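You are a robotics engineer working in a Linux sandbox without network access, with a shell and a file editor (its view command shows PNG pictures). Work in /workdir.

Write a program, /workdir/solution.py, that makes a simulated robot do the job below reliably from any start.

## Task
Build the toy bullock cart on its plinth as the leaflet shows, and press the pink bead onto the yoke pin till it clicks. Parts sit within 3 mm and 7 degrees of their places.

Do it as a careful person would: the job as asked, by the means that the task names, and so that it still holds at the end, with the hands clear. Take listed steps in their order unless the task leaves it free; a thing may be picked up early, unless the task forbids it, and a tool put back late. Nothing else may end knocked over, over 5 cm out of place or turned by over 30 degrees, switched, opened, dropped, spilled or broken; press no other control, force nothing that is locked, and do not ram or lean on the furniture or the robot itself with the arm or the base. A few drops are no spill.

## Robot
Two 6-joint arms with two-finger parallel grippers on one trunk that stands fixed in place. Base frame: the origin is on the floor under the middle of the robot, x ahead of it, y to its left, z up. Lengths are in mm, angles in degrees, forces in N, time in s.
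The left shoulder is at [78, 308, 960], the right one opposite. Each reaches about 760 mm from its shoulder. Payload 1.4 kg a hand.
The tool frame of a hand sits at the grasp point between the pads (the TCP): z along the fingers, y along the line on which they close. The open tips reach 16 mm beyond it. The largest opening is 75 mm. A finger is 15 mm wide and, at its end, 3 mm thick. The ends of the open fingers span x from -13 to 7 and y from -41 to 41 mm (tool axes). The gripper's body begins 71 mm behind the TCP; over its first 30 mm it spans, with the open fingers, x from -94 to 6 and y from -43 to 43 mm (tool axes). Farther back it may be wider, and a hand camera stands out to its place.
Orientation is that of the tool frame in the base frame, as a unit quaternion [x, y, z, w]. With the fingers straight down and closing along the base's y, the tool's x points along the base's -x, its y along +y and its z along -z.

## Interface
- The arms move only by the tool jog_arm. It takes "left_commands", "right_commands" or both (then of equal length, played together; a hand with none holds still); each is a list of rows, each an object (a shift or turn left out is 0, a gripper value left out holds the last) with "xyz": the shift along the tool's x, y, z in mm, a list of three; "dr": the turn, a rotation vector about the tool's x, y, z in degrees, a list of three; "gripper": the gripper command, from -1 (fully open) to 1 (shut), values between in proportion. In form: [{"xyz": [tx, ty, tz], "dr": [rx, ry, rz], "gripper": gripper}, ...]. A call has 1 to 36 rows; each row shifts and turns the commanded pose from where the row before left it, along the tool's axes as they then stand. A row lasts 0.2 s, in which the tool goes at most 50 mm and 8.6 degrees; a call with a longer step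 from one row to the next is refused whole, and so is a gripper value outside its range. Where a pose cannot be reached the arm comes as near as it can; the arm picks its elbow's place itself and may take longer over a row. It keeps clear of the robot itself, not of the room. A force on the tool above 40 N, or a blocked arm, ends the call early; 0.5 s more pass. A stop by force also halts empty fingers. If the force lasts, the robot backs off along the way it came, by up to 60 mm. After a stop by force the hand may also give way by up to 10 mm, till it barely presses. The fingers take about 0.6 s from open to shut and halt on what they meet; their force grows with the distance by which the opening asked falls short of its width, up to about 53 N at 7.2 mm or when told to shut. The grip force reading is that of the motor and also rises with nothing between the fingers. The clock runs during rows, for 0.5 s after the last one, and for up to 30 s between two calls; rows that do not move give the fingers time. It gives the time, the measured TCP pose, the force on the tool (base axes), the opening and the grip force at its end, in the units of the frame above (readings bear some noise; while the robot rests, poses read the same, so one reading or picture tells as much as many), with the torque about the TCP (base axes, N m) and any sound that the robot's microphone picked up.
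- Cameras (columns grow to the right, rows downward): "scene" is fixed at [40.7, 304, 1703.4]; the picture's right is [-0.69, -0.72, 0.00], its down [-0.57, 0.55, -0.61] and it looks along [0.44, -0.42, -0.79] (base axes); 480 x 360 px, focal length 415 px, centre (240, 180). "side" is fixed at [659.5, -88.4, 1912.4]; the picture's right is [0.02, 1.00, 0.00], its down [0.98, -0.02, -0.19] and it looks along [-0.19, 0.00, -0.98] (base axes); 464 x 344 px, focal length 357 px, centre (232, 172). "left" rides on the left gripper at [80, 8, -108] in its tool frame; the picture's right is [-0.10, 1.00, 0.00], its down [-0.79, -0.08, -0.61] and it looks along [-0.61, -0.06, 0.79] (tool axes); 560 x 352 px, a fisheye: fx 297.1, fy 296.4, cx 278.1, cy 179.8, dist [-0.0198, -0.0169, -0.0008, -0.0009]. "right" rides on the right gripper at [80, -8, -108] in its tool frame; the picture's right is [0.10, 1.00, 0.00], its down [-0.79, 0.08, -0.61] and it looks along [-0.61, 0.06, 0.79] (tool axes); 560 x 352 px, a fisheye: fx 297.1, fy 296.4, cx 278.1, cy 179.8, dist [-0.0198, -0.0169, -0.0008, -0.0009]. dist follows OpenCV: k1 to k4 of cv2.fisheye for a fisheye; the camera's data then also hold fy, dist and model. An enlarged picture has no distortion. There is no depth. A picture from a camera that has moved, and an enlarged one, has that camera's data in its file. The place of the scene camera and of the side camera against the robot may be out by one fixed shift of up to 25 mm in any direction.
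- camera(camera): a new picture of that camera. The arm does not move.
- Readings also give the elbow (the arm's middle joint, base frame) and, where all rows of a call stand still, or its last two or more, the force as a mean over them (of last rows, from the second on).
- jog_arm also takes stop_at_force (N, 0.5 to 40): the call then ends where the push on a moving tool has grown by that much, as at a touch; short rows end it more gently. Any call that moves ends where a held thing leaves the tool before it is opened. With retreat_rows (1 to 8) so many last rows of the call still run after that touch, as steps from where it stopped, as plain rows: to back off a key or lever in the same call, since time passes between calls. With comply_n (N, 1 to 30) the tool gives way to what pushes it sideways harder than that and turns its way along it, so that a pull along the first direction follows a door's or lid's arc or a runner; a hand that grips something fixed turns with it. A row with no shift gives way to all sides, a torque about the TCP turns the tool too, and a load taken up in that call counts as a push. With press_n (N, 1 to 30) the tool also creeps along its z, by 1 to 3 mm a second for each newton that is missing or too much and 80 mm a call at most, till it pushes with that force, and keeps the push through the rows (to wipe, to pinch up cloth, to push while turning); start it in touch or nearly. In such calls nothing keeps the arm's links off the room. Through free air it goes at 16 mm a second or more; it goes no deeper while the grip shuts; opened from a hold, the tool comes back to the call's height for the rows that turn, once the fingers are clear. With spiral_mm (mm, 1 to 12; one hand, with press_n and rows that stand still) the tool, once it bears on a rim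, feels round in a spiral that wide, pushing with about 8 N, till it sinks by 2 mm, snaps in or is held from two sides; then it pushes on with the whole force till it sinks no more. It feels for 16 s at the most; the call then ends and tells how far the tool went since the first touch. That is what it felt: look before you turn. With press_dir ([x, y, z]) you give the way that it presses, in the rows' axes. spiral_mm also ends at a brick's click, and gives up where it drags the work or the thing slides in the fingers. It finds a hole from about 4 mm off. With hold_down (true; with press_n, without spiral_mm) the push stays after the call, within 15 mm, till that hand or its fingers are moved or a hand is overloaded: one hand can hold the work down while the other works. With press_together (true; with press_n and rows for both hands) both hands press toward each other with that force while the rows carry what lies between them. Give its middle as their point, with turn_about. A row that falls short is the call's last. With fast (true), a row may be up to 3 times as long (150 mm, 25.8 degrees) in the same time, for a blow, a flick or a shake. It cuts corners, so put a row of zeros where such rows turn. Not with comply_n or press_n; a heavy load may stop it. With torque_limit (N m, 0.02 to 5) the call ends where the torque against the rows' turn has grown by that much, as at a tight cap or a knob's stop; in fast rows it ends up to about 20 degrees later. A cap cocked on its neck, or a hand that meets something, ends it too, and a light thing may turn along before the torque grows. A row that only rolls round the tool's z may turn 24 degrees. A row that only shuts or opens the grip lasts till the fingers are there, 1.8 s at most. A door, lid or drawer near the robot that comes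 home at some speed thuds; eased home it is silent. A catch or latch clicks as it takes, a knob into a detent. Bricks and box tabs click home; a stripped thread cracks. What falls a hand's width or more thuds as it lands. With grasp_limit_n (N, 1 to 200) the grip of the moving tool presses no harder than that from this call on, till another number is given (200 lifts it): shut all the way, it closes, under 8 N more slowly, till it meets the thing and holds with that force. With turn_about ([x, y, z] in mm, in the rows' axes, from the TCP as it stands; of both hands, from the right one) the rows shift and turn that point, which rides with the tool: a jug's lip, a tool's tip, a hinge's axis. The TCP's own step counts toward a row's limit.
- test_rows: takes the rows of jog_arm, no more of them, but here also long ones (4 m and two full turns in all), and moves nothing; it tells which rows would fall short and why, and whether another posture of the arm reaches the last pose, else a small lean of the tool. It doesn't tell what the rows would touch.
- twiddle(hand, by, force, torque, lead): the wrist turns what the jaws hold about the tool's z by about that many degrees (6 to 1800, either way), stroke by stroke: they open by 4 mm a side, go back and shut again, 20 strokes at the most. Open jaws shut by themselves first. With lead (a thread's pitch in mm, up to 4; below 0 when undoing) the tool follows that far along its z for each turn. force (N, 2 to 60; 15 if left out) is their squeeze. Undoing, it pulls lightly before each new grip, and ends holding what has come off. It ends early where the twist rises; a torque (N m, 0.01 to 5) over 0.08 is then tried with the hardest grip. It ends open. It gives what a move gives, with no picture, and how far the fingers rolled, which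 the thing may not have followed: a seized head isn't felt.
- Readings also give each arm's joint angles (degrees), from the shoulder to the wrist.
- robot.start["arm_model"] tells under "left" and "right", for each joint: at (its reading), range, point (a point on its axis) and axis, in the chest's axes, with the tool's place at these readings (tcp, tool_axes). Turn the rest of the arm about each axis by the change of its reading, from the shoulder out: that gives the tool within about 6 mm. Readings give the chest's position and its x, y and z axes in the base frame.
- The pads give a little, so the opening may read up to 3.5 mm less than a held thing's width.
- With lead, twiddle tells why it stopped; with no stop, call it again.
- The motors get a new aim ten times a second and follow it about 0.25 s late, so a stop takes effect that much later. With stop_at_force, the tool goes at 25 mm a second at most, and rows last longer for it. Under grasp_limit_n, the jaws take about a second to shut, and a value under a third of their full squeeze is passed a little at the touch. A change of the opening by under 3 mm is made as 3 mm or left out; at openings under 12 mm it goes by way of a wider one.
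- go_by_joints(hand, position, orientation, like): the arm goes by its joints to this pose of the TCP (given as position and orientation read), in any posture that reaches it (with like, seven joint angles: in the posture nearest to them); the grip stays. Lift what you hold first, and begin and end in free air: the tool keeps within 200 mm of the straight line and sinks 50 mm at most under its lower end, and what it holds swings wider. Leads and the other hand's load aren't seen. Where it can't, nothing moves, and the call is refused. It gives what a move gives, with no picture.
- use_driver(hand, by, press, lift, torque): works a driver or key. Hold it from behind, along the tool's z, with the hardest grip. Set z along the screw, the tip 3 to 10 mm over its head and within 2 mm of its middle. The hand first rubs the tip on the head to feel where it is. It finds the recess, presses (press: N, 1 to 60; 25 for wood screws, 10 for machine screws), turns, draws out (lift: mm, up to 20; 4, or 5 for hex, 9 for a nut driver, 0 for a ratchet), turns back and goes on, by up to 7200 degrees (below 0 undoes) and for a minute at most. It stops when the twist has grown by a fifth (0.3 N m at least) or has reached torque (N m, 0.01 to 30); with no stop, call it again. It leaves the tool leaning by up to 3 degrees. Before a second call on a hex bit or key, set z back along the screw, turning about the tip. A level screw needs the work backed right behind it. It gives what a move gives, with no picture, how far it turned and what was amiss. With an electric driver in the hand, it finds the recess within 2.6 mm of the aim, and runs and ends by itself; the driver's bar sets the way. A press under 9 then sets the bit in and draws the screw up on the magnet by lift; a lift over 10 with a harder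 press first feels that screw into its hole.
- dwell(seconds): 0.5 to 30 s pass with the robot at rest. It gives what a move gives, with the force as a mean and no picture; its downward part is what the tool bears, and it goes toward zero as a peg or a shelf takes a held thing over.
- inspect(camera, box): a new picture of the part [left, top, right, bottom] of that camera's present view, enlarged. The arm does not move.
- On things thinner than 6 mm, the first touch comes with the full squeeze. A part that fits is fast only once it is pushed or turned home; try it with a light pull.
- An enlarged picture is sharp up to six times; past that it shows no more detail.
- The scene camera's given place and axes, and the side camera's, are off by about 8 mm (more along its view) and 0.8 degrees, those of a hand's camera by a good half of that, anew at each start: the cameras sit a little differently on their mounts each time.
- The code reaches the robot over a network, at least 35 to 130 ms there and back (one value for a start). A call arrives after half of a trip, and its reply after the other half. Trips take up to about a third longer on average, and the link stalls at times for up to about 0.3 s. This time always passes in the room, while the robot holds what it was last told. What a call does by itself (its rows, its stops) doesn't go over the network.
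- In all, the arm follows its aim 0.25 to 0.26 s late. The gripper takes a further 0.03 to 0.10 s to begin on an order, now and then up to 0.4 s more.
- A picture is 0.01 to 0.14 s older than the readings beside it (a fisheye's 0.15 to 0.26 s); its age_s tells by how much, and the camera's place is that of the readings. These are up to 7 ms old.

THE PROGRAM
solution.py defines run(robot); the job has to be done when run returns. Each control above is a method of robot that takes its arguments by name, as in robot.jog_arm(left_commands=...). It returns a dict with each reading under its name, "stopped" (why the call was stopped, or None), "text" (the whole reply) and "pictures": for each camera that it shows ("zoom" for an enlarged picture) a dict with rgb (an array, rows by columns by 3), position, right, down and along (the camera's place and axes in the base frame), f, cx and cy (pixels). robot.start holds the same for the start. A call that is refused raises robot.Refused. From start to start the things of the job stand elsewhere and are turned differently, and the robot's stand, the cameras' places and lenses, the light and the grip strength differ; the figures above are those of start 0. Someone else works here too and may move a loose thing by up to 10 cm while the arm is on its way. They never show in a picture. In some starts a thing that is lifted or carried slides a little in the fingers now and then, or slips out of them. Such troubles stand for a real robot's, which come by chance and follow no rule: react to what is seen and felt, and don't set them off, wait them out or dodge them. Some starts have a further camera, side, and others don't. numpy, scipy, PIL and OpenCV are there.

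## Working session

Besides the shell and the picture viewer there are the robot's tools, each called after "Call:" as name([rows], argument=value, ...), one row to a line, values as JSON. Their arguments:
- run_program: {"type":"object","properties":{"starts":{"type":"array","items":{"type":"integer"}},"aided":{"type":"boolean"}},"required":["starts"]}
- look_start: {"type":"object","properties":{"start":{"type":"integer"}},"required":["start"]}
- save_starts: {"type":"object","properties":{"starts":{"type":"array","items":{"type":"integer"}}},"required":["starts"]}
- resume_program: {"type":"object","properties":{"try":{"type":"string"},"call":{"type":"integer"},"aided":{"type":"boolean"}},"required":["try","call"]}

Start 0 reads:
t: 0.0
left_position: [285.7, 426.3, 996.6]
left_orientation: [-0.004, 1.0, 0.001, -0.007]
left_ft_force: [-0.7, 0.3, -0.6]
left_moment: [0.01, -0.04, -0.01]
left_grip_width: 74.9
left_finger_force: 0.1
left_joint angles: [-24.9, 6.3, 0.0, 94.3, 80.0, 90.4, -24.4]
left_elbow: [103.9, 320.8, 1222.2]
right_position: [228.9, -490.4, 1019.8]
right_orientation: [0.006, 1.0, -0.005, 0.0]
right_ft_force: [0.2, -0.5, 0.1]
right_moment: [-0.01, 0.02, -0.01]
right_grip_width: 74.9
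right_finger_force: 0.0
right_joint angles: [-41.6, 3.2, 0.0, 92.3, 84.1, 90.4, -40.9]
right_elbow: [85.8, -323.2, 1224.0]
chest position: [-0.1, 0.0, 960.0]
chest axes: [[1.0, 0.0, 0.0], [0.0, 1.0, 0.0], [0.0, 0.0, 1.0]]
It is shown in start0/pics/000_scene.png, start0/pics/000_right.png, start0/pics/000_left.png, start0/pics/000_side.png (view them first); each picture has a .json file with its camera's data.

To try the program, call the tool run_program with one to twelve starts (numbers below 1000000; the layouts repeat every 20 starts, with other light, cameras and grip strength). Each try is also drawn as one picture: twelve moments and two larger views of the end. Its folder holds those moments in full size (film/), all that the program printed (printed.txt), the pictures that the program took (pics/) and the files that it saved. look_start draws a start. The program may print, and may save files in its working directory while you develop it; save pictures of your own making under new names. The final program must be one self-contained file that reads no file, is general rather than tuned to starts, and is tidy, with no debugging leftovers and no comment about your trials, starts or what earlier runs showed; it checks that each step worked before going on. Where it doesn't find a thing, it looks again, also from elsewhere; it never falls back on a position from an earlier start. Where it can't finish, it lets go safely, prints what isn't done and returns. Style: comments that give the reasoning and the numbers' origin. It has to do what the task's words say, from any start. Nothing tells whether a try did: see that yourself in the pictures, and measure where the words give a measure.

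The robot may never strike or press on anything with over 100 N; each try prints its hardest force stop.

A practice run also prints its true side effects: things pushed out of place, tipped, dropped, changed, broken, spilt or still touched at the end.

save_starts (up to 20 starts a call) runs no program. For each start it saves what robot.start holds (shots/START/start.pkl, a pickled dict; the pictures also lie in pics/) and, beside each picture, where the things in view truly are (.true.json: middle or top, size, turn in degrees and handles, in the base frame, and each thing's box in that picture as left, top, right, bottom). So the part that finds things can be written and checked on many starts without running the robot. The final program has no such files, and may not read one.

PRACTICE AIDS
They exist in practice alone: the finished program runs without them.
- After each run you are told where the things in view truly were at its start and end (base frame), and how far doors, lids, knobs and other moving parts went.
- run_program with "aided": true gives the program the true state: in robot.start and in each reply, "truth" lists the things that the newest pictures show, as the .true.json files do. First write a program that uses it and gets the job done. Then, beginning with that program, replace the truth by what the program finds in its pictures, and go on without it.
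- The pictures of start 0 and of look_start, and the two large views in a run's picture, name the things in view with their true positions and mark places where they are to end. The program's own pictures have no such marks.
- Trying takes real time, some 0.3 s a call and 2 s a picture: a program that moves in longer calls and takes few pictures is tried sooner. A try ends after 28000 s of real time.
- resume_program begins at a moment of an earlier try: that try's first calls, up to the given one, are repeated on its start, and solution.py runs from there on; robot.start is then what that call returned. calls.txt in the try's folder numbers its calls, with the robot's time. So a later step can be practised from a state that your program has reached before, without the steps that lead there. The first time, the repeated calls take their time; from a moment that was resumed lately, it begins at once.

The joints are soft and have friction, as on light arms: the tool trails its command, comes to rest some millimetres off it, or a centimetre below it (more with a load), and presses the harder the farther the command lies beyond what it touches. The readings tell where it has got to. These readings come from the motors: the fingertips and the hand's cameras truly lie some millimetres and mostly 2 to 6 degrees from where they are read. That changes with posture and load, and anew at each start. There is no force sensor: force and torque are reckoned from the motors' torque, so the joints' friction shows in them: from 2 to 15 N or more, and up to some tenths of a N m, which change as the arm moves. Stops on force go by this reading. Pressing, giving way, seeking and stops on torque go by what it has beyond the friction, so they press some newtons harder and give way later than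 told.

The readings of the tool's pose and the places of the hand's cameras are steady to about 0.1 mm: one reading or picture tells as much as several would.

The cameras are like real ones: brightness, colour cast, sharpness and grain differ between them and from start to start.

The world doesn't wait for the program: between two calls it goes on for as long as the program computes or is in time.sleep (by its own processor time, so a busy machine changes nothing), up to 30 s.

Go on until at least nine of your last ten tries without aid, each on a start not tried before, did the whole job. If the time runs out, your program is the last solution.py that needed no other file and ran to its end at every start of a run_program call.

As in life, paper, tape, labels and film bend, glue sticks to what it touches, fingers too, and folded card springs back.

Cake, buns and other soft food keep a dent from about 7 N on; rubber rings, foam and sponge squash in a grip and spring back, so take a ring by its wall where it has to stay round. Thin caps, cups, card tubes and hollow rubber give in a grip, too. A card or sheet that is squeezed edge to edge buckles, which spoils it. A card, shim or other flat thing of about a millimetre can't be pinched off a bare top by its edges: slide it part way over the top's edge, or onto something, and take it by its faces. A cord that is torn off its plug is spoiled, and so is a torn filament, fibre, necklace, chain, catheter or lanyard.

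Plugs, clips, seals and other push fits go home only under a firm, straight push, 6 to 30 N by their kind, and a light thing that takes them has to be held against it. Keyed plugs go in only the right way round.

```bash
cd /workdir; ls -laR . | head -50; nproc; free -g; python3 -c "import numpy, scipy, cv2, PIL; print(numpy.__version__, scipy.__version__, cv2.__version__, PIL.__version__)"; for f in start0/pics/*.json; do echo $f; cat $f; echo; done
```

```text
.:
total 16
drwxr-xr-x  4 agent agent 4096 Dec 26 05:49 .
drwxr-xr-x 22 root  root  4096 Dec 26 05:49 ..
drwxr-xr-x  2 agent agent 4096 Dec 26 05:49 pics
drwxr-xr-x  3 agent agent 4096 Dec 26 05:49 start0

./pics:
total 8
drwxr-xr-x 2 agent agent 4096 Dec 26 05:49 .
drwxr-xr-x 4 agent agent 4096 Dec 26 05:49 ..

./start0:
total 12
drwxr-xr-x 3 agent agent 4096 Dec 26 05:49 .
drwxr-xr-x 4 agent agent 4096 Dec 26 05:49 ..
drwxr-xr-x 2 agent agent 4096 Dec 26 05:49 pics

./start0/pics:
total 1128
drwxr-xr-x 2 agent agent   4096 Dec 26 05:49 .
drwxr-xr-x 3 agent agent   4096 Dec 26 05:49 ..
-rw-r--r-- 1 agent agent    274 Jan  1  1970 000_left.json
-rw-r--r-- 1 agent agent 303115 Jan  1  1970 000_left.png
-rw-r--r-- 1 agent agent    277 Jan  1  1970 000_right.json
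-rw-r--r-- 1 agent agent 296578 Jan  1  1970 000_right.png
-rw-r--r-- 1 agent agent    194 Jan  1  1970 000_scene.json
-rw-r--r-- 1 agent agent 299230 Jan  1  1970 000_scene.png
-rw-r--r-- 1 agent agent    195 Jan  1  1970 000_side.json
-rw-r--r-- 1 agent agent 220260 Jan  1  1970 000_side.png
2
               total        used        free      shared  buff/cache   available
Mem:               3           0           3           0           0           3
Swap:              0           0           0
2.3.5 1.16.1 4.12.0 12.3.0
start0/pics/000_left.json
{"position": [207.2, 433.2, 1105.5], "right": [0.0909, 0.9958, 0.0008], "down": [0.7959, -0.0732, 0.6011], "along": [0.5986, -0.054, -0.7992], "f": 297.1, "cx": 278.1, "cy": 179.8, "fy": 296.4, "dist": [-0.0198, -0.0169, -0.0008, -0.0009], "model": "fisheye", "age_s": 0.17}
start0/pics/000_right.json
{"position": [149.2, -496.7, 1127.1], "right": [-0.0831, 0.9965, -0.0093], "down": [0.7882, 0.0714, 0.6111], "along": [0.6097, 0.0436, -0.7914], "f": 297.1, "cx": 278.1, "cy": 179.8, "fy": 296.4, "dist": [-0.0198, -0.0169, -0.0008, -0.0009], "model": "fisheye", "age_s": 0.229}
start0/pics/000_scene.json
{"position": [40.7, 304.0, 1703.4], "right": [-0.6903, -0.7235, 0.0], "down": [-0.573, 0.5467, -0.6105], "along": [0.4417, -0.4214, -0.792], "f": 415.3, "cx": 240.0, "cy": 180.0, "age_s": 0.117}
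start0/pics/000_side.json
{"position": [659.5, -88.4, 1912.4], "right": [0.0239, 0.9997, 0.0], "down": [0.9806, -0.0234, -0.1945], "along": [-0.1944, 0.0046, -0.9809], "f": 357.3, "cx": 232.0, "cy": 172.0, "age_s": 0.096}
```

View /workdir/start0/pics/000_scene.png

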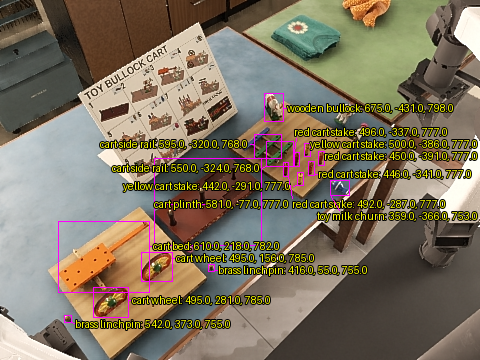

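View /workdir/start0/pics/000_side.png

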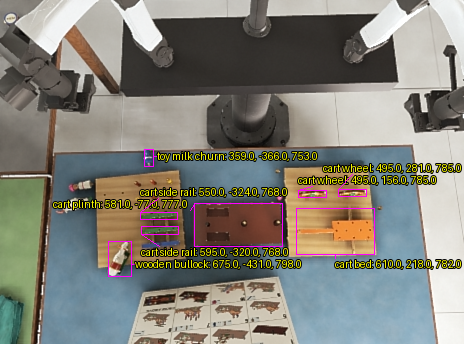

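View /workdir/start0/pics/000_left.png

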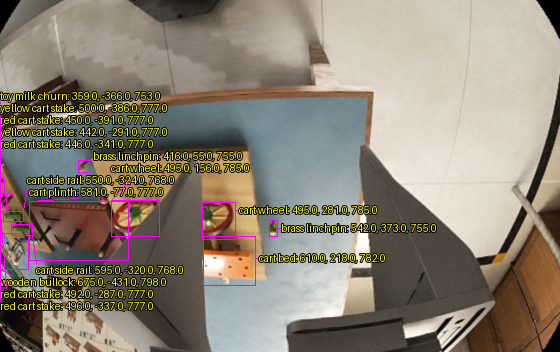

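View /workdir/start0/pics/000_right.png

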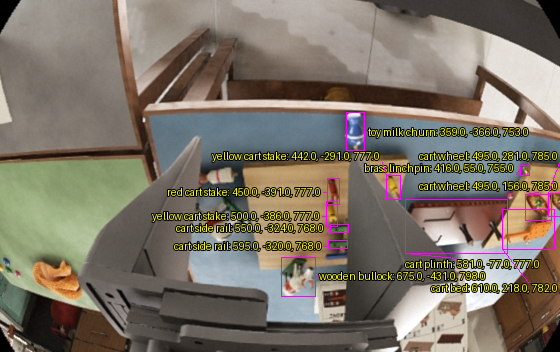

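Call:
save_starts(starts=[0,1,2,3,4,5,6,7,8,9,10,11,12,13,14,15,16,17,18,19])

```text
shots/0: start.pkl, pics/000_scene.true.json, pics/000_right.true.json, pics/000_left.true.json, pics/000_side.true.json
shots/1: start.pkl, pics/000_scene.true.json, pics/000_right.true.json, pics/000_left.true.json, pics/000_side.true.json
shots/2: start.pkl, pics/000_scene.true.json, pics/000_right.true.json, pics/000_left.true.json, pics/000_side.true.json
shots/3: start.pkl, pics/000_scene.true.json, pics/000_right.true.json, pics/000_left.true.json, pics/000_side.true.json
shots/4: start.pkl, pics/000_scene.true.json, pics/000_right.true.json, pics/000_left.true.json, pics/000_side.true.json
shots/5: start.pkl, pics/000_scene.true.json, pics/000_right.true.json, pics/000_left.true.json, pics/000_side.true.json
shots/6: start.pkl, pics/000_scene.true.json, pics/000_right.true.json, pics/000_left.true.json, pics/000_side.true.json
shots/7: start.pkl, pics/000_scene.true.json, pics/000_right.true.json, pics/000_left.true.json, pics/000_side.true.json
shots/8: start.pkl, pics/000_scene.true.json, pics/000_right.true.json, pics/000_left.true.json, pics/000_side.true.json
shots/9: start.pkl, pics/000_scene.true.json, pics/000_right.true.json, pics/000_left.true.json, pics/000_side.true.json
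shots/10: start.pkl, pics/000_scene.true.json, pics/000_right.true.json, pics/000_left.true.json, pics/000_side.true.json
shots/11: start.pkl, pics/000_scene.true.json, pics/000_right.true.json, pics/000_left.true.json, pics/000_side.true.json
shots/12: start.pkl, pics/000_scene.true.json, pics/000_right.true.json, pics/000_left.true.json, pics/000_side.true.json
shots/13: start.pkl, pics/000_scene.true.json, pics/000_right.true.json, pics/000_left.true.json, pics/000_side.true.json
shots/14: start.pkl, pics/000_scene.true.json, pics/000_right.true.json, pics/000_left.true.json, pics/000_side.true.json
shots/15: start.pkl, pics/000_scene.true.json, pics/000_right.true.json, pics/000_left.true.json, pics/000_side.true.json
shots/16: start.pkl, pics/000_scene.true.json, pics/000_right.true.json, pics/000_left.true.json, pics/000_side.true.json
shots/17: start.pkl, pics/000_scene.true.json, pics/000_right.true.json, pics/000_left.true.json, pics/000_side.true.json
shots/18: start.pkl, pics/000_scene.true.json, pics/000_right.true.json, pics/000_left.true.json, pics/000_side.true.json
shots/19: start.pkl, pics/000_scene.true.json, pics/000_right.true.json, pics/000_left.true.json, pics/000_side.true.json
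```

```bash
cd /workdir; ls shots/0 shots/0/pics; for c in scene side right left; do echo $c; cat shots/0/pics/000_$c.true.json; echo; done; python3 -c "
import pickle
d=pickle.load(open('shots/0/start.pkl','rb'))
for k,v in d.items():
    if k!='pictures': print(k, v)
"
```

```text
shots/0:
pics
start.pkl

shots/0/pics:
000_left.json
000_left.png
000_left.true.json
000_right.json
000_right.png
000_right.true.json
000_scene.json
000_scene.png
000_scene.true.json
000_side.json
000_side.png
000_side.true.json
scene
{"time_s": 0.0, "things": [{"name": "cart plinth", "centre": [581.0, -77.0, 777.0], "size": [276.0, 128.0, 75.0], "yaw": -90.0, "tilt": 0, "foot_top_z": [740.0, 815.0], "box": [154, 158, 261, 245]}, {"name": "brass linchpin", "centre": [542.0, 373.0, 755.0], "size": [12.0, 12.0, 30.0], "yaw": 55.0, "tilt": 2, "foot_top_z": [740.0, 771.0], "box": [64, 315, 71, 322]}, {"name": "cart side rail", "centre": [550.0, -324.0, 768.0], "size": [112.0, 12.0, 8.0], "yaw": -85.0, "tilt": 0, "foot_top_z": [764.0, 772.0], "box": [266, 141, 293, 166]}, {"name": "cart wheel", "centre": [495.0, 156.0, 785.0], "size": [83.0, 83.0, 20.0], "yaw": -90.0, "tilt": 90, "foot_top_z": [743.0, 828.0], "box": [141, 252, 172, 281]}, {"name": "cart wheel", "centre": [495.0, 281.0, 785.0], "size": [83.0, 83.0, 20.0], "yaw": -90.0, "tilt": 90, "foot_top_z": [743.0, 828.0], "box": [93, 287, 128, 317]}, {"name": "brass linchpin", "centre": [416.0, 55.0, 755.0], "size": [12.0, 12.0, 30.0], "yaw": 15.0, "tilt": 2, "foot_top_z": [740.0, 771.0], "box": [208, 264, 214, 271]}, {"name": "cart side rail", "centre": [595.0, -320.0, 768.0], "size": [112.0, 12.0, 8.0], "yaw": -85.0, "tilt": 0, "foot_top_z": [764.0, 772.0], "box": [254, 134, 281, 158]}, {"name": "red cart stake", "centre": [446.0, -341.0,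 777.0], "size": [12.0, 12.0, 61.0], "yaw": 95.0, "tilt": 0, "foot_top_z": [747.0, 808.0], "box": [308, 161, 314, 175]}, {"name": "wooden bullock", "centre": [675.0, -431.0, 798.0], "size": [108.0, 28.0, 85.0], "yaw": 155.0, "tilt": 0, "foot_top_z": [756.0, 841.0], "box": [264, 93, 283, 121]}, {"name": "yellow cart stake", "centre": [442.0, -291.0, 777.0], "size": [12.0, 12.0, 61.0], "yaw": 95.0, "tilt": 0, "foot_top_z": [747.0, 808.0], "box": [297, 172, 303, 185]}, {"name": "red cart stake", "centre": [450.0, -391.0, 777.0], "size": [12.0, 12.0, 61.0], "yaw": 95.0, "tilt": 0, "foot_top_z": [747.0, 808.0], "box": [318, 151, 324, 165]}, {"name": "red cart stake", "centre": [492.0, -287.0, 777.0], "size": [12.0, 12.0, 61.0], "yaw": 95.0, "tilt": 0, "foot_top_z": [747.0, 808.0], "box": [283, 162, 288, 176]}, {"name": "cart bed", "centre": [610.0, 218.0, 782.0], "size": [234.0, 142.0, 42.0], "yaw": -90.0, "tilt": 0, "foot_top_z": [761.0, 803.0], "box": [58, 221, 149, 292]}, {"name": "yellow cart stake", "centre": [500.0, -386.0, 777.0], "size": [12.0, 12.0, 61.0], "yaw": 95.0, "tilt": 0, "foot_top_z": [747.0, 808.0], "box": [304, 143, 310, 156]}, {"name": "red cart stake", "centre": [496.0, -337.0, 777.0], "size": [12.0, 12.0, 61.0], "yaw": 95.0, "tilt": 0, "foot_top_z": [747.0, 808.0], "box": [294, 152, 299, 166]}, {"name": "toy milk churn", "centre": [359.0, -366.0, 753.0], "size": [28.0, 28.0, 56.0], "yaw": -55.0, "tilt": 97, "foot_top_z": [732.0, 773.0], "box": [330, 180, 349, 195]}]}
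side
{"time_s": 0.0, "things": [{"name": "cart plinth", "centre": [581.0, -77.0, 777.0], "size": [276.0, 128.0, 75.0], "yaw": -90.0, "tilt": 0, "foot_top_z": [740.0, 815.0], "box": [194, 203, 282, 246]}, {"name": "brass linchpin", "centre": [542.0, 373.0, 755.0], "size": [12.0, 12.0, 30.0], "yaw": 55.0, "tilt": 2, "foot_top_z": [740.0, 771.0]}, {"name": "cart side rail", "centre": [550.0, -324.0, 768.0], "size": [112.0, 12.0, 8.0], "yaw": -85.0, "tilt": 0, "foot_top_z": [764.0, 772.0], "box": [140, 212, 177, 219]}, {"name": "cart wheel", "centre": [495.0, 156.0, 785.0], "size": [83.0, 83.0, 20.0], "yaw": -90.0, "tilt": 90, "foot_top_z": [743.0, 828.0], "box": [298, 190, 326, 197]}, {"name": "cart wheel", "centre": [495.0, 281.0, 785.0], "size": [83.0, 83.0, 20.0], "yaw": -90.0, "tilt": 90, "foot_top_z": [743.0, 828.0], "box": [338, 189, 366, 196]}, {"name": "brass linchpin", "centre": [416.0, 55.0, 755.0], "size": [12.0, 12.0, 30.0], "yaw": 15.0, "tilt": 2, "foot_top_z": [740.0, 771.0]}, {"name": "cart side rail", "centre": [595.0, -320.0, 768.0], "size": [112.0, 12.0, 8.0], "yaw": -85.0, "tilt": 0, "foot_top_z": [764.0, 772.0], "box": [141, 226, 178, 234]}, {"name": "red cart stake", "centre": [446.0, -341.0, 777.0], "size": [12.0, 12.0, 61.0], "yaw": 95.0, "tilt": 0, "foot_top_z": [747.0, 808.0]}, {"name": "wooden bullock", "centre": [675.0, -431.0, 798.0], "size": [108.0, 28.0, 85.0], "yaw": 155.0, "tilt": 0, "foot_top_z": [756.0, 841.0], "box": [108, 241, 131, 276]}, {"name": "yellow cart stake", "centre": [442.0, -291.0, 777.0], "size": [12.0, 12.0, 61.0], "yaw": 95.0, "tilt": 0, "foot_top_z": [747.0, 808.0]}, {"name": "red cart stake", "centre": [450.0, -391.0, 777.0], "size": [12.0, 12.0, 61.0], "yaw": 95.0, "tilt": 0, "foot_top_z": [747.0, 808.0]}, {"name": "red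 cart stake", "centre": [492.0, -287.0, 777.0], "size": [12.0, 12.0, 61.0], "yaw": 95.0, "tilt": 0, "foot_top_z": [747.0, 808.0]}, {"name": "cart bed", "centre": [610.0, 218.0, 782.0], "size": [234.0, 142.0, 42.0], "yaw": -90.0, "tilt": 0, "foot_top_z": [761.0, 803.0], "box": [296, 208, 374, 254]}, {"name": "yellow cart stake", "centre": [500.0, -386.0, 777.0], "size": [12.0, 12.0, 61.0], "yaw": 95.0, "tilt": 0, "foot_top_z": [747.0, 808.0]}, {"name": "red cart stake", "centre": [496.0, -337.0, 777.0], "size": [12.0, 12.0, 61.0], "yaw": 95.0, "tilt": 0, "foot_top_z": [747.0, 808.0]}, {"name": "toy milk churn", "centre": [359.0, -366.0, 753.0], "size": [28.0, 28.0, 56.0], "yaw": -55.0, "tilt": 97, "foot_top_z": [732.0, 773.0], "box": [144, 149, 153, 166]}]}
right
{"time_s": 0.0, "things": [{"name": "cart plinth", "centre": [581.0, -77.0, 777.0], "size": [276.0, 128.0, 75.0], "yaw": -90.0, "tilt": 0, "foot_top_z": [740.0, 815.0], "box": [405, 199, 507, 253]}, {"name": "brass linchpin", "centre": [542.0, 373.0, 755.0], "size": [12.0, 12.0, 30.0], "yaw": 55.0, "tilt": 2, "foot_top_z": [740.0, 771.0]}, {"name": "cart side rail", "centre": [550.0, -324.0, 768.0], "size": [112.0, 12.0, 8.0], "yaw": -85.0, "tilt": 0, "foot_top_z": [764.0, 772.0], "box": [330, 224, 348, 232]}, {"name": "cart wheel", "centre": [495.0, 156.0, 785.0], "size": [83.0, 83.0, 20.0], "yaw": -90.0, "tilt": 90, "foot_top_z": [743.0, 828.0], "box": [525, 194, 551, 220]}, {"name": "cart wheel", "centre": [495.0, 281.0, 785.0], "size": [83.0, 83.0, 20.0], "yaw": -90.0, "tilt": 90, "foot_top_z": [743.0, 828.0], "box": [548, 193, 570, 216]}, {"name": "brass linchpin", "centre": [416.0, 55.0, 755.0], "size": [12.0, 12.0, 30.0], "yaw": 15.0, "tilt": 2, "foot_top_z": [740.0, 771.0], "box": [520, 165, 529, 175]}, {"name":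 "cart side rail", "centre": [595.0, -320.0, 768.0], "size": [112.0, 12.0, 8.0], "yaw": -85.0, "tilt": 0, "foot_top_z": [764.0, 772.0], "box": [328, 240, 347, 248]}, {"name": "red cart stake", "centre": [446.0, -341.0, 777.0], "size": [12.0, 12.0, 61.0], "yaw": 95.0, "tilt": 0, "foot_top_z": [747.0, 808.0]}, {"name": "wooden bullock", "centre": [675.0, -431.0, 798.0], "size": [108.0, 28.0, 85.0], "yaw": 155.0, "tilt": 0, "foot_top_z": [756.0, 841.0], "box": [281, 257, 315, 296]}, {"name": "yellow cart stake", "centre": [442.0, -291.0, 777.0], "size": [12.0, 12.0, 61.0], "yaw": 95.0, "tilt": 0, "foot_top_z": [747.0, 808.0], "box": [386, 175, 400, 199]}, {"name": "red cart stake", "centre": [450.0, -391.0, 777.0], "size": [12.0, 12.0, 61.0], "yaw": 95.0, "tilt": 0, "foot_top_z": [747.0, 808.0], "box": [327, 178, 339, 204]}, {"name": "red cart stake", "centre": [492.0, -287.0, 777.0], "size": [12.0, 12.0, 61.0], "yaw": 95.0, "tilt": 0, "foot_top_z": [747.0, 808.0]}, {"name": "cart bed", "centre": [610.0, 218.0, 782.0], "size": [234.0, 142.0, 42.0], "yaw": -90.0, "tilt": 0, "foot_top_z": [761.0, 803.0], "box": [502, 209, 554, 249]}, {"name": "yellow cart stake", "centre": [500.0, -386.0, 777.0], "size": [12.0, 12.0, 61.0], "yaw": 95.0, "tilt": 0, "foot_top_z": [747.0, 808.0], "box": [326, 201, 337, 226]}, {"name": "red cart stake", "centre": [496.0, -337.0, 777.0], "size": [12.0, 12.0, 61.0], "yaw": 95.0, "tilt": 0, "foot_top_z": [747.0, 808.0]}, {"name": "toy milk churn", "centre": [359.0, -366.0, 753.0], "size": [28.0, 28.0, 56.0], "yaw": -55.0, "tilt": 97, "foot_top_z": [732.0, 773.0], "box": [346, 112, 364, 150]}]}
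left
{"time_s": 0.0, "things": [{"name": "cart plinth", "centre": [581.0, -77.0, 777.0], "size": [276.0, 128.0, 75.0], "yaw": -90.0, "tilt": 0, "foot_top_z": [740.0, 815.0], "box": [29, 201, 128, 260]}, {"name": "brass linchpin", "centre": [542.0, 373.0, 755.0], "size": [12.0, 12.0, 30.0], "yaw": 55.0, "tilt": 2, "foot_top_z": [740.0, 771.0], "box": [269, 220, 277, 236]}, {"name": "cart side rail", "centre": [550.0, -324.0, 768.0], "size": [112.0, 12.0, 8.0], "yaw": -85.0, "tilt": 0, "foot_top_z": [764.0, 772.0], "box": [3, 211, 23, 221]}, {"name": "cart wheel", "centre": [495.0, 156.0, 785.0], "size": [83.0, 83.0, 20.0], "yaw": -90.0, "tilt": 90, "foot_top_z": [743.0, 828.0], "box": [111, 200, 159, 236]}, {"name": "cart wheel", "centre": [495.0, 281.0, 785.0], "size": [83.0, 83.0, 20.0], "yaw": -90.0, "tilt": 90, "foot_top_z": [743.0, 828.0], "box": [202, 202, 235, 239]}, {"name": "brass linchpin", "centre": [416.0, 55.0, 755.0], "size": [12.0, 12.0, 30.0], "yaw": 15.0, "tilt": 2, "foot_top_z": [740.0, 771.0], "box": [78, 160, 89, 172]}, {"name": "cart side rail", "centre": [595.0, -320.0, 768.0], "size": [112.0, 12.0, 8.0], "yaw": -85.0, "tilt": 0, "foot_top_z": [764.0, 772.0], "box": [11, 224, 32, 235]}, {"name": "red cart stake", "centre": [446.0, -341.0, 777.0], "size": [12.0, 12.0, 61.0], "yaw": 95.0, "tilt": 0, "foot_top_z": [747.0, 808.0], "box": [-15, 180, -2, 194]}, {"name": "wooden bullock", "centre": [675.0, -431.0, 798.0], "size": [108.0, 28.0, 85.0], "yaw": 155.0, "tilt": 0, "foot_top_z": [756.0, 841.0], "box": [-1, 233, 28, 269]}, {"name": "yellow cart stake", "centre": [442.0, -291.0, 777.0], "size": [12.0, 12.0, 61.0], "yaw": 95.0, "tilt": 0, "foot_top_z": [747.0, 808.0], "box": [-9, 178, 4, 193]}, {"name": "red cart stake", "centre": [450.0, -391.0, 777.0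], "size": [12.0, 12.0, 61.0], "yaw": 95.0, "tilt": 0, "foot_top_z": [747.0, 808.0], "box": [-20, 181, -8, 195]}, {"name": "red cart stake", "centre": [492.0, -287.0, 777.0], "size": [12.0, 12.0, 61.0], "yaw": 95.0, "tilt": 0, "foot_top_z": [747.0, 808.0], "box": [0, 194, 13, 211]}, {"name": "cart bed", "centre": [610.0, 218.0, 782.0], "size": [234.0, 142.0, 42.0], "yaw": -90.0, "tilt": 0, "foot_top_z": [761.0, 803.0], "box": [203, 236, 255, 285]}, {"name": "yellow cart stake", "centre": [500.0, -386.0, 777.0], "size": [12.0, 12.0, 61.0], "yaw": 95.0, "tilt": 0, "foot_top_z": [747.0, 808.0], "box": [-12, 195, 0, 211]}, {"name": "red cart stake", "centre": [496.0, -337.0, 777.0], "size": [12.0, 12.0, 61.0], "yaw": 95.0, "tilt": 0, "foot_top_z": [747.0, 808.0], "box": [-7, 194, 6, 211]}, {"name": "toy milk churn", "centre": [359.0, -366.0, 753.0], "size": [28.0, 28.0, 56.0], "yaw": -55.0, "tilt": 97, "foot_top_z": [732.0, 773.0], "box": [-24, 141, -12, 163]}]}
stopped None
text t: 0.0
left_position: [285.7, 426.3, 996.6]
left_orientation: [-0.004, 1.0, 0.001, -0.007]
left_ft_force: [-0.7, 0.3, -0.6]
left_moment: [0.01, -0.04, -0.01]
left_grip_width: 74.9
left_finger_force: 0.1
left_joint angles: [-24.9, 6.3, 0.0, 94.3, 80.0, 90.4, -24.4]
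left_elbow: [103.9, 320.8, 1222.2]
right_position: [228.9, -490.4, 1019.8]
right_orientation: [0.006, 1.0, -0.005, 0.0]
right_ft_force: [0.2, -0.5, 0.1]
right_moment: [-0.01, 0.02, -0.01]
right_grip_width: 74.9
right_finger_force: 0.0
right_joint angles: [-41.6, 3.2, 0.0, 92.3, 84.1, 90.4, -40.9]
right_elbow: [85.8, -323.2, 1224.0]
chest position: [-0.1, 0.0, 960.0]
chest axes: [[1.0, 0.0, 0.0], [0.0, 1.0, 0.0], [0.0, 0.0, 1.0]]
t 0.0
left_position [285.7, 426.3, 996.6]
left_orientation [-0.004, 1.0, 0.001, -0.007]
left_ft_force [-0.7, 0.3, -0.6]
left_moment [0.01, -0.04, -0.01]
left_grip_width 74.9
left_finger_force 0.1
left_joint angles [-24.9, 6.3, 0.0, 94.3, 80.0, 90.4, -24.4]
left_elbow [103.9, 320.8, 1222.2]
right_position [228.9, -490.4, 1019.8]
right_orientation [0.006, 1.0, -0.005, 0.0]
right_ft_force [0.2, -0.5, 0.1]
right_moment [-0.01, 0.02, -0.01]
right_grip_width 74.9
right_finger_force 0.0
right_joint angles [-41.6, 3.2, 0.0, 92.3, 84.1, 90.4, -40.9]
right_elbow [85.8, -323.2, 1224.0]
chest position [-0.1, 0.0, 960.0]
chest axes [[1.0, 0.0, 0.0], [0.0, 1.0, 0.0], [0.0, 0.0, 1.0]]
arm_model {'left': {'at': [-24.91, 6.29, 0.0, 94.33, 80.04, 90.4, -24.42], 'range': [[-148.0, 173.0], [-88.0, 118.0], [0.0, 0.0], [2.0, 175.0], [-88.0, 88.0], [2.0, 178.0], [-118.0, 118.0]], 'point': [[60.0, 300.0, -40.9], [78.2, 308.4, 0.0], [78.2, 308.4, 0.0], [104.4, 320.6, 262.4], [332.8, 426.6, 276.2], [367.8, 442.9, 201.8], [331.5, 426.4, 166.9]], 'axis': [[0.0, 0.0, -1.0], [-0.4212, 0.907, 0.0], [0.0, 0.0, 0.0], [-0.4212, 0.907, 0.0], [-0.4212, 0.907, 0.0], [0.9069, 0.4211, -0.0116], [0.0134, -0.0014, 0.9999]], 'slides': [False, False, False, False, False, False, False], 'tcp': [285.8, 426.2, 36.5], 'tool_axes': [[-0.9999, -0.0085, 0.0134], [-0.0085, 1.0, 0.0015], [-0.0134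, 0.0014, -0.9999]]}, 'right': {'at': [-41.61, 3.18, 0.0, 92.28, 84.14, 90.45, -40.89], 'range': [[-148.0, 173.0], [-88.0, 118.0], [0.0, 0.0], [2.0, 175.0], [-88.0, 88.0], [2.0, 178.0], [-118.0, 118.0]], 'point': [[60.0, -300.0, -40.9], [75.0, -313.3, 0.0], [75.0, -313.3, 0.0], [85.9, -323.0, 263.6], [272.5, -488.8, 300.0], [302.4, -515.3, 226.2], [272.9, -489.5, 190.7]], 'axis': [[0.0, 0.0, 1.0], [0.6641, 0.7476, 0.0], [0.0, 0.0, 0.0], [0.6641, 0.7476, 0.0], [0.6641, 0.7476, 0.0], [-0.7476, 0.6641, -0.0069], [0.0, -0.0104, -0.9999]], 'slides': [False, False, False, False, False, False, False], 'tcp': [228.9, -490.3, 59.7], 'tool_axes': [[-0.9999, 0.0126, -0.0001], [0.0126, 0.9999, -0.0104], [0.0, -0.0104, -0.9999]]}}
```

View /workdir/shots/0/pics/000_scene.png

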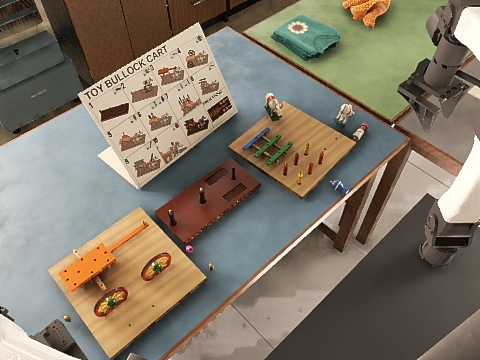

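```bash
cd /workdir; cat > solution.py <<'EOF'
import numpy as np
from PIL import Image
def run(robot):
    def z(cam, box, name):
        r = robot.inspect(camera=cam, box=box)
        p = r['pictures']['zoom']
        print(name, p['rgb'].shape, {k: v for k, v in p.items() if k != 'rgb'})
        Image.fromarray(p['rgb']).save(name + '.png')
    z('scene', [70, 15, 250, 195], 'leaf')
    z('scene', [75, 75, 155, 135], 'leaf1')
    z('scene', [140, 25, 220, 85], 'leaf2')
    z('scene', [100, 125, 180, 185], 'leaf3')
    z('scene', [160, 80, 240, 140], 'leaf4')
    z('scene', [150, 150, 270, 255], 'plinth')
    z('scene', [40, 200, 220, 355], 'trayA')
    z('scene', [220, 85, 380, 205], 'trayB')
    z('side', [185, 190, 295, 260], 'plinth_s')
    z('side', [280, 160, 390, 270], 'trayA_s')
    z('side', [55, 145, 195, 285], 'trayB_s')
    z('side', [120, 275, 305, 344], 'leaf_s')
EOF
```

```text
(no output)
```

Call:
run_program(starts=[0], aided=true)

```text
start 0: the program ran to its end; ended at 2 s after 12 calls; force stops 0; side effects: none; picture: runs/002_start0/film.png
truly, at the start (base frame, mm): cart plinth middle [581.0, -77.0, 777.0], turned -90.0 degrees; brass linchpin middle [542.0, 373.0, 755.0], turned 55.0 degrees; cart side rail middle [550.0, -324.0, 768.0], turned -85.0 degrees; cart wheel middle [495.0, 156.0, 785.0], turned -90.0 degrees; cart wheel middle [495.0, 281.0, 785.0], turned -90.0 degrees; brass linchpin middle [416.0, 55.0, 755.0], turned 15.0 degrees; cart side rail middle [595.0, -320.0, 768.0], turned -85.0 degrees; red cart stake middle [446.0, -341.0, 777.0], turned 95.0 degrees; wooden bullock middle [675.0, -431.0, 798.0], turned 155.0 degrees; yellow cart stake middle [442.0, -291.0, 777.0], turned 95.0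 degrees; red cart stake middle [450.0, -391.0, 777.0], turned 95.0 degrees; red cart stake middle [492.0, -287.0, 777.0], turned 95.0 degrees; cart bed middle [610.0, 218.0, 782.0], turned -90.0 degrees; yellow cart stake middle [500.0, -386.0, 777.0], turned 95.0 degrees; red cart stake middle [496.0, -337.0, 777.0], turned 95.0 degrees; toy milk churn middle [359.0, -366.0, 753.0], turned -55.0 degrees
truly, at the end (base frame, mm): cart plinth middle [581.0, -77.0, 777.0], turned -90.0 degrees; brass linchpin middle [542.0, 373.0, 755.0], turned 55.0 degrees; cart side rail middle [550.0, -324.0, 768.0], turned -85.0 degrees; cart wheel middle [495.0, 156.0, 785.0], turned -90.0 degrees; cart wheel middle [495.0, 281.0, 785.0], turned -90.0 degrees; brass linchpin middle [416.0, 55.0, 755.0], turned 15.0 degrees; cart side rail middle [595.0, -320.0, 768.0], turned -85.0 degrees; red cart stake middle [446.0, -341.0, 777.0], turned 95.0 degrees; wooden bullock middle [675.0, -431.0, 798.0], turned 155.0 degrees; yellow cart stake middle [442.0, -291.0, 777.0], turned 95.0 degrees; red cart stake middle [450.0, -391.0, 777.0], turned 95.0 degrees; red cart stake middle [492.0, -287.0, 777.0], turned 95.0 degrees; cart bed middle [610.0, 218.0, 782.0], turned -90.0 degrees; yellow cart stake middle [500.0, -386.0, 777.0], turned 95.0 degrees; red cart stake middle [496.0, -337.0, 777.0], turned 95.0 degrees; toy milk churn middle [359.0, -366.0, 753.0], turned -55.0 degrees
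  40.7,  304. , 1703.4]), 'right': array([-0.6903, -0.7235,  0.    ]), 'down': array([-0.573 ,  0.5467, -0.6105]), 'along': array([ 0.4417, -0.4214, -0.792 ]), 'f': 2491.9, 'cx': 600.0, 'cy': 930.0, 'age_s': 0.092}
leaf3 (360, 480, 3) {'position': array([  40.7,  304. , 1703.4]), 'right': array([-0.6903, -0.7235,  0.    ]), 'down': array([-0.573 ,  0.5467, -0.6105]), 'along': array([ 0.4417, -0.4214, -0.792 ]), 'f': 2491.9, 'cx': 840.0, 'cy': 330.0, 'age_s': 0.086}
leaf4 (360, 480, 3) {'position': array([  40.7,  304. , 1703.4]), 'right': array([-0.6903, -0.7235,  0.    ]), 'down': array([-0.573 ,  0.5467, -0.6105]), 'along': array([ 0.4417, -0.4214, -0.792 ]), 'f': 2491.9, 'cx': 480.0, 'cy': 600.0, 'age_s': 0.103}
plinth (360, 480, 3) {'position': array([  40.7,  304. , 1703.4]), 'right': array([-0.6903, -0.7235,  0.    ]), 'down': array([-0.573 ,  0.5467, -0.6105]), 'along': array([ 0.4417, -0.4214, -0.792 ]), 'f': 1423.9, 'cx': 342.9, 'cy': 102.9, 'age_s': 0.111}
trayA (360, 480, 3) {'position': array([  40.7,  304. , 1703.4]), 'right': array([-0.6903, -0.7235,  0.    ]), 'down': array([-0.573 ,  0.5467, -0.6105]), 'along': array([ 0.4417, -0.4214, -0.792 ]), 'f': 964.6, 'cx': 495.5, 'cy': -46.5, 'age_s': 0.095}
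trayB (360, 480, 3) {'position': array([  40.7,  304. , 1703.4]), 'right': array([-0.6903, -0.7235,  0.    ]), 'down': array([-0.573 ,  0.5467, -0.6105]), 'along': array([ 0.4417, -0.4214, -0.792 ]), 'f': 1245.9, 'cx': 60.0, 'cy': 285.0, 'age_s': 0.088}
plinth_s (344, 464, 3) {'position': array([ 659.5,  -88.4, 1912.4]), 'right': array([0.0239, 0.9997, 0.    ]), 'down': array([ 0.9806, -0.0234, -0.1945]), 'along': array([-0.1944,  0.0046, -0.9809]), 'f': 1507.3, 'cx': 198.3, 'cy': -51.6, 'age_s': 0.105}
trayA_s (344, 464, 3) {'position': array([ 659.5,  -88.4, 1912.4]), 'right': array([0.0239, 0.9997, 0.    ]), 'down': array([ 0.9806, -0.0234, -0.1945]), 'along': array([-0.1944,  0.0046, -0.9809]), 'f': 1117.5, 'cx': -90.1, 'cy': 37.5, 'age_s': 0.099}
trayB_s (344, 464, 3) {'position': array([ 659.5,  -88.4, 1912.4]), 'right': array([0.0239, 0.9997, 0.    ]), 'down': array([ 0.9806, -0.0234, -0.1945]), 'along': array([-0.1944,  0.0046, -0.9809]), 'f': 878.0, 'cx': 494.9, 'cy': 66.3, 'age_s': 0.093}
leaf_s (344, 464, 3) {'position': array([ 659.5,  -88.4, 1912.4]), 'right': array([0.0239, 0.9997, 0.    ]), 'down': array([ 0.9806, -0.0234, -0.1945]), 'along': array([-0.1944,  0.0046, -0.9809]), 'f': 896.2, 'cx': 280.9, 'cy': -87.4, 'age_s': 0.12}
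```

```bash
cd /workdir; ls -R runs/002_start0 | head -80; cat runs/002_start0/calls.txt
```

```text
runs/002_start0:
calls.txt
film
film.png
leaf.png
leaf1.png
leaf2.png
leaf3.png
leaf4.png
leaf_s.png
pics
plinth.png
plinth_s.png
printed.txt
solution.py
trayA.png
trayA_s.png
trayB.png
trayB_s.png

runs/002_start0/film:
00_0s.png
01_0s.png
02_0s.png
03_0s.png
04_0s.png
05_0s.png
06_2s.png
07_2s.png
08_2s.png
09_2s.png
10_2s.png
11_2s.png

runs/002_start0/pics:
000_left.json
000_left.png
000_right.json
000_right.png
000_scene.json
000_scene.png
000_side.json
000_side.png
001_zoom.json
001_zoom.png
002_zoom.json
002_zoom.png
003_zoom.json
003_zoom.png
004_zoom.json
004_zoom.png
005_zoom.json
005_zoom.png
006_zoom.json
006_zoom.png
007_zoom.json
007_zoom.png
008_zoom.json
008_zoom.png
009_zoom.json
009_zoom.png
010_zoom.json
010_zoom.png
011_zoom.json
011_zoom.png
012_zoom.json
012_zoom.png
1 0.1 s inspect
2 0.2 s inspect
3 0.3 s inspect
4 0.5 s inspect
5 0.7 s inspect
6 0.8 s inspect
7 0.9 s inspect
8 1.1 s inspect
9 1.3 s inspect
10 1.4 s inspect
11 1.6 s inspect
12 1.8 s inspect
```

View /workdir/runs/002_start0/film.png

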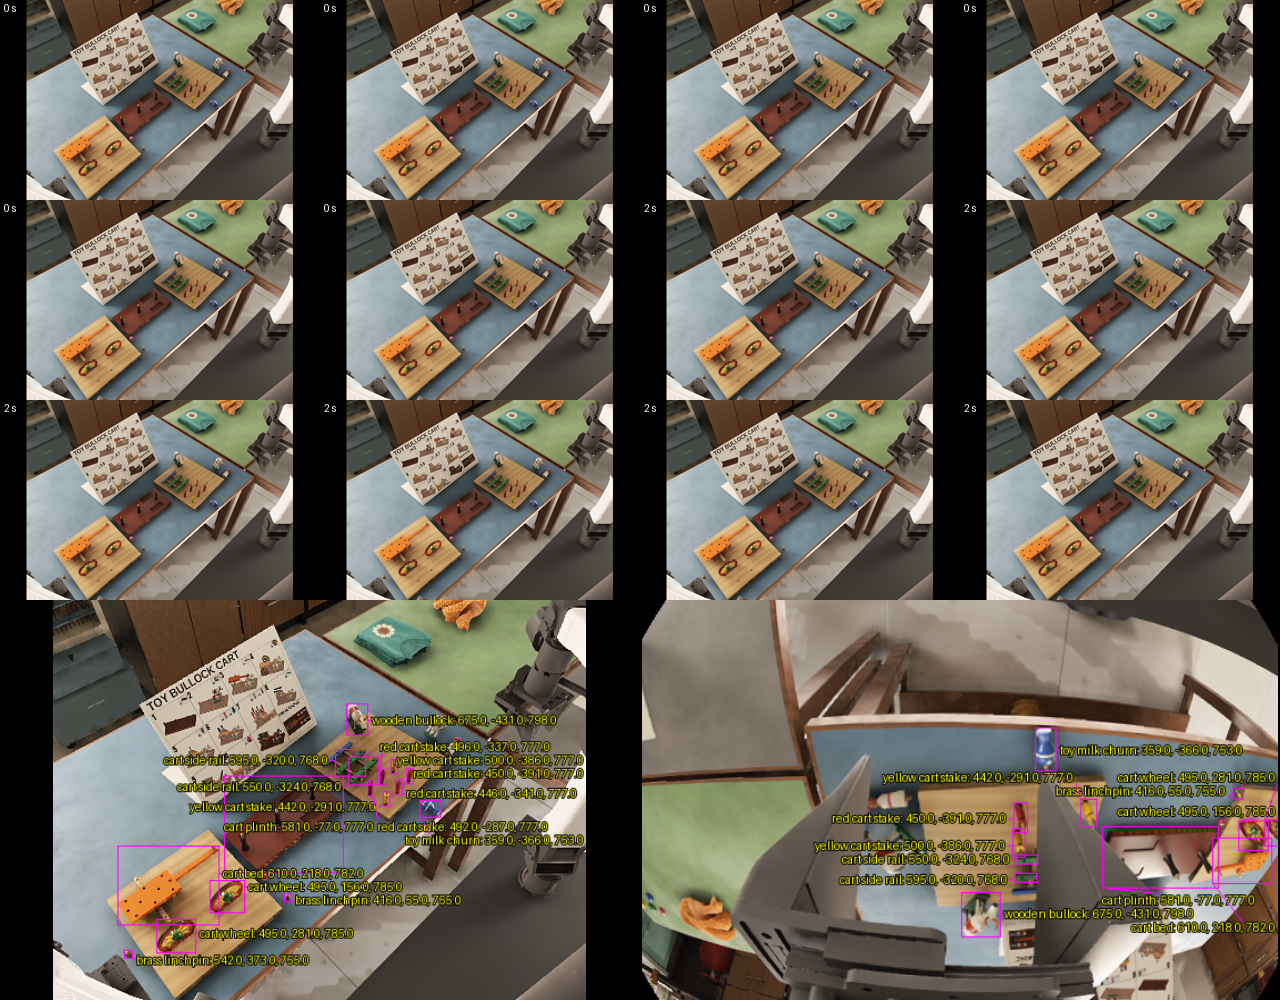

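```bash
cd /workdir; cat > tile.py <<'EOF'
import sys
from PIL import Image, ImageDraw
def tile(files, out, cols=2, scale=1.0, label=True):
    ims=[Image.open(f).convert('RGB') for f in files]
    ims=[i.resize((int(i.width*scale),int(i.height*scale)),Image.LANCZOS) for i in ims]
    w=max(i.width for i in ims); h=max(i.height for i in ims)
    rows=(len(ims)+cols-1)//cols
    T=Image.new('RGB',(w*cols,h*rows))
    for k,(i,f) in enumerate(zip(ims,files)):
        if label:
            d=ImageDraw.Draw(i); t='/'.join(f.split('/')[-3:]); d.rectangle([0,0,6*len(t)+4,11],fill=(0,0,0)); d.text((2,0),t,fill=(255,255,0))
        T.paste(i,((k%cols)*w,(k//cols)*h))
    T.save(out)
if __name__=='__main__':
    tile(sys.argv[4:],sys.argv[1],int(sys.argv[2]),float(sys.argv[3]))
EOF
mkdir -p v; R=runs/002_start0; python3 tile.py v/a.png 2 1.5 $R/leaf1.png $R/leaf2.png $R/leaf3.png $R/leaf4.png; python3 tile.py v/b.png 3 1.2 $R/plinth.png $R/trayA.png $R/trayB.png $R/plinth_s.png $R/trayA_s.png $R/trayB_s.png
```

```text
(no output)
```

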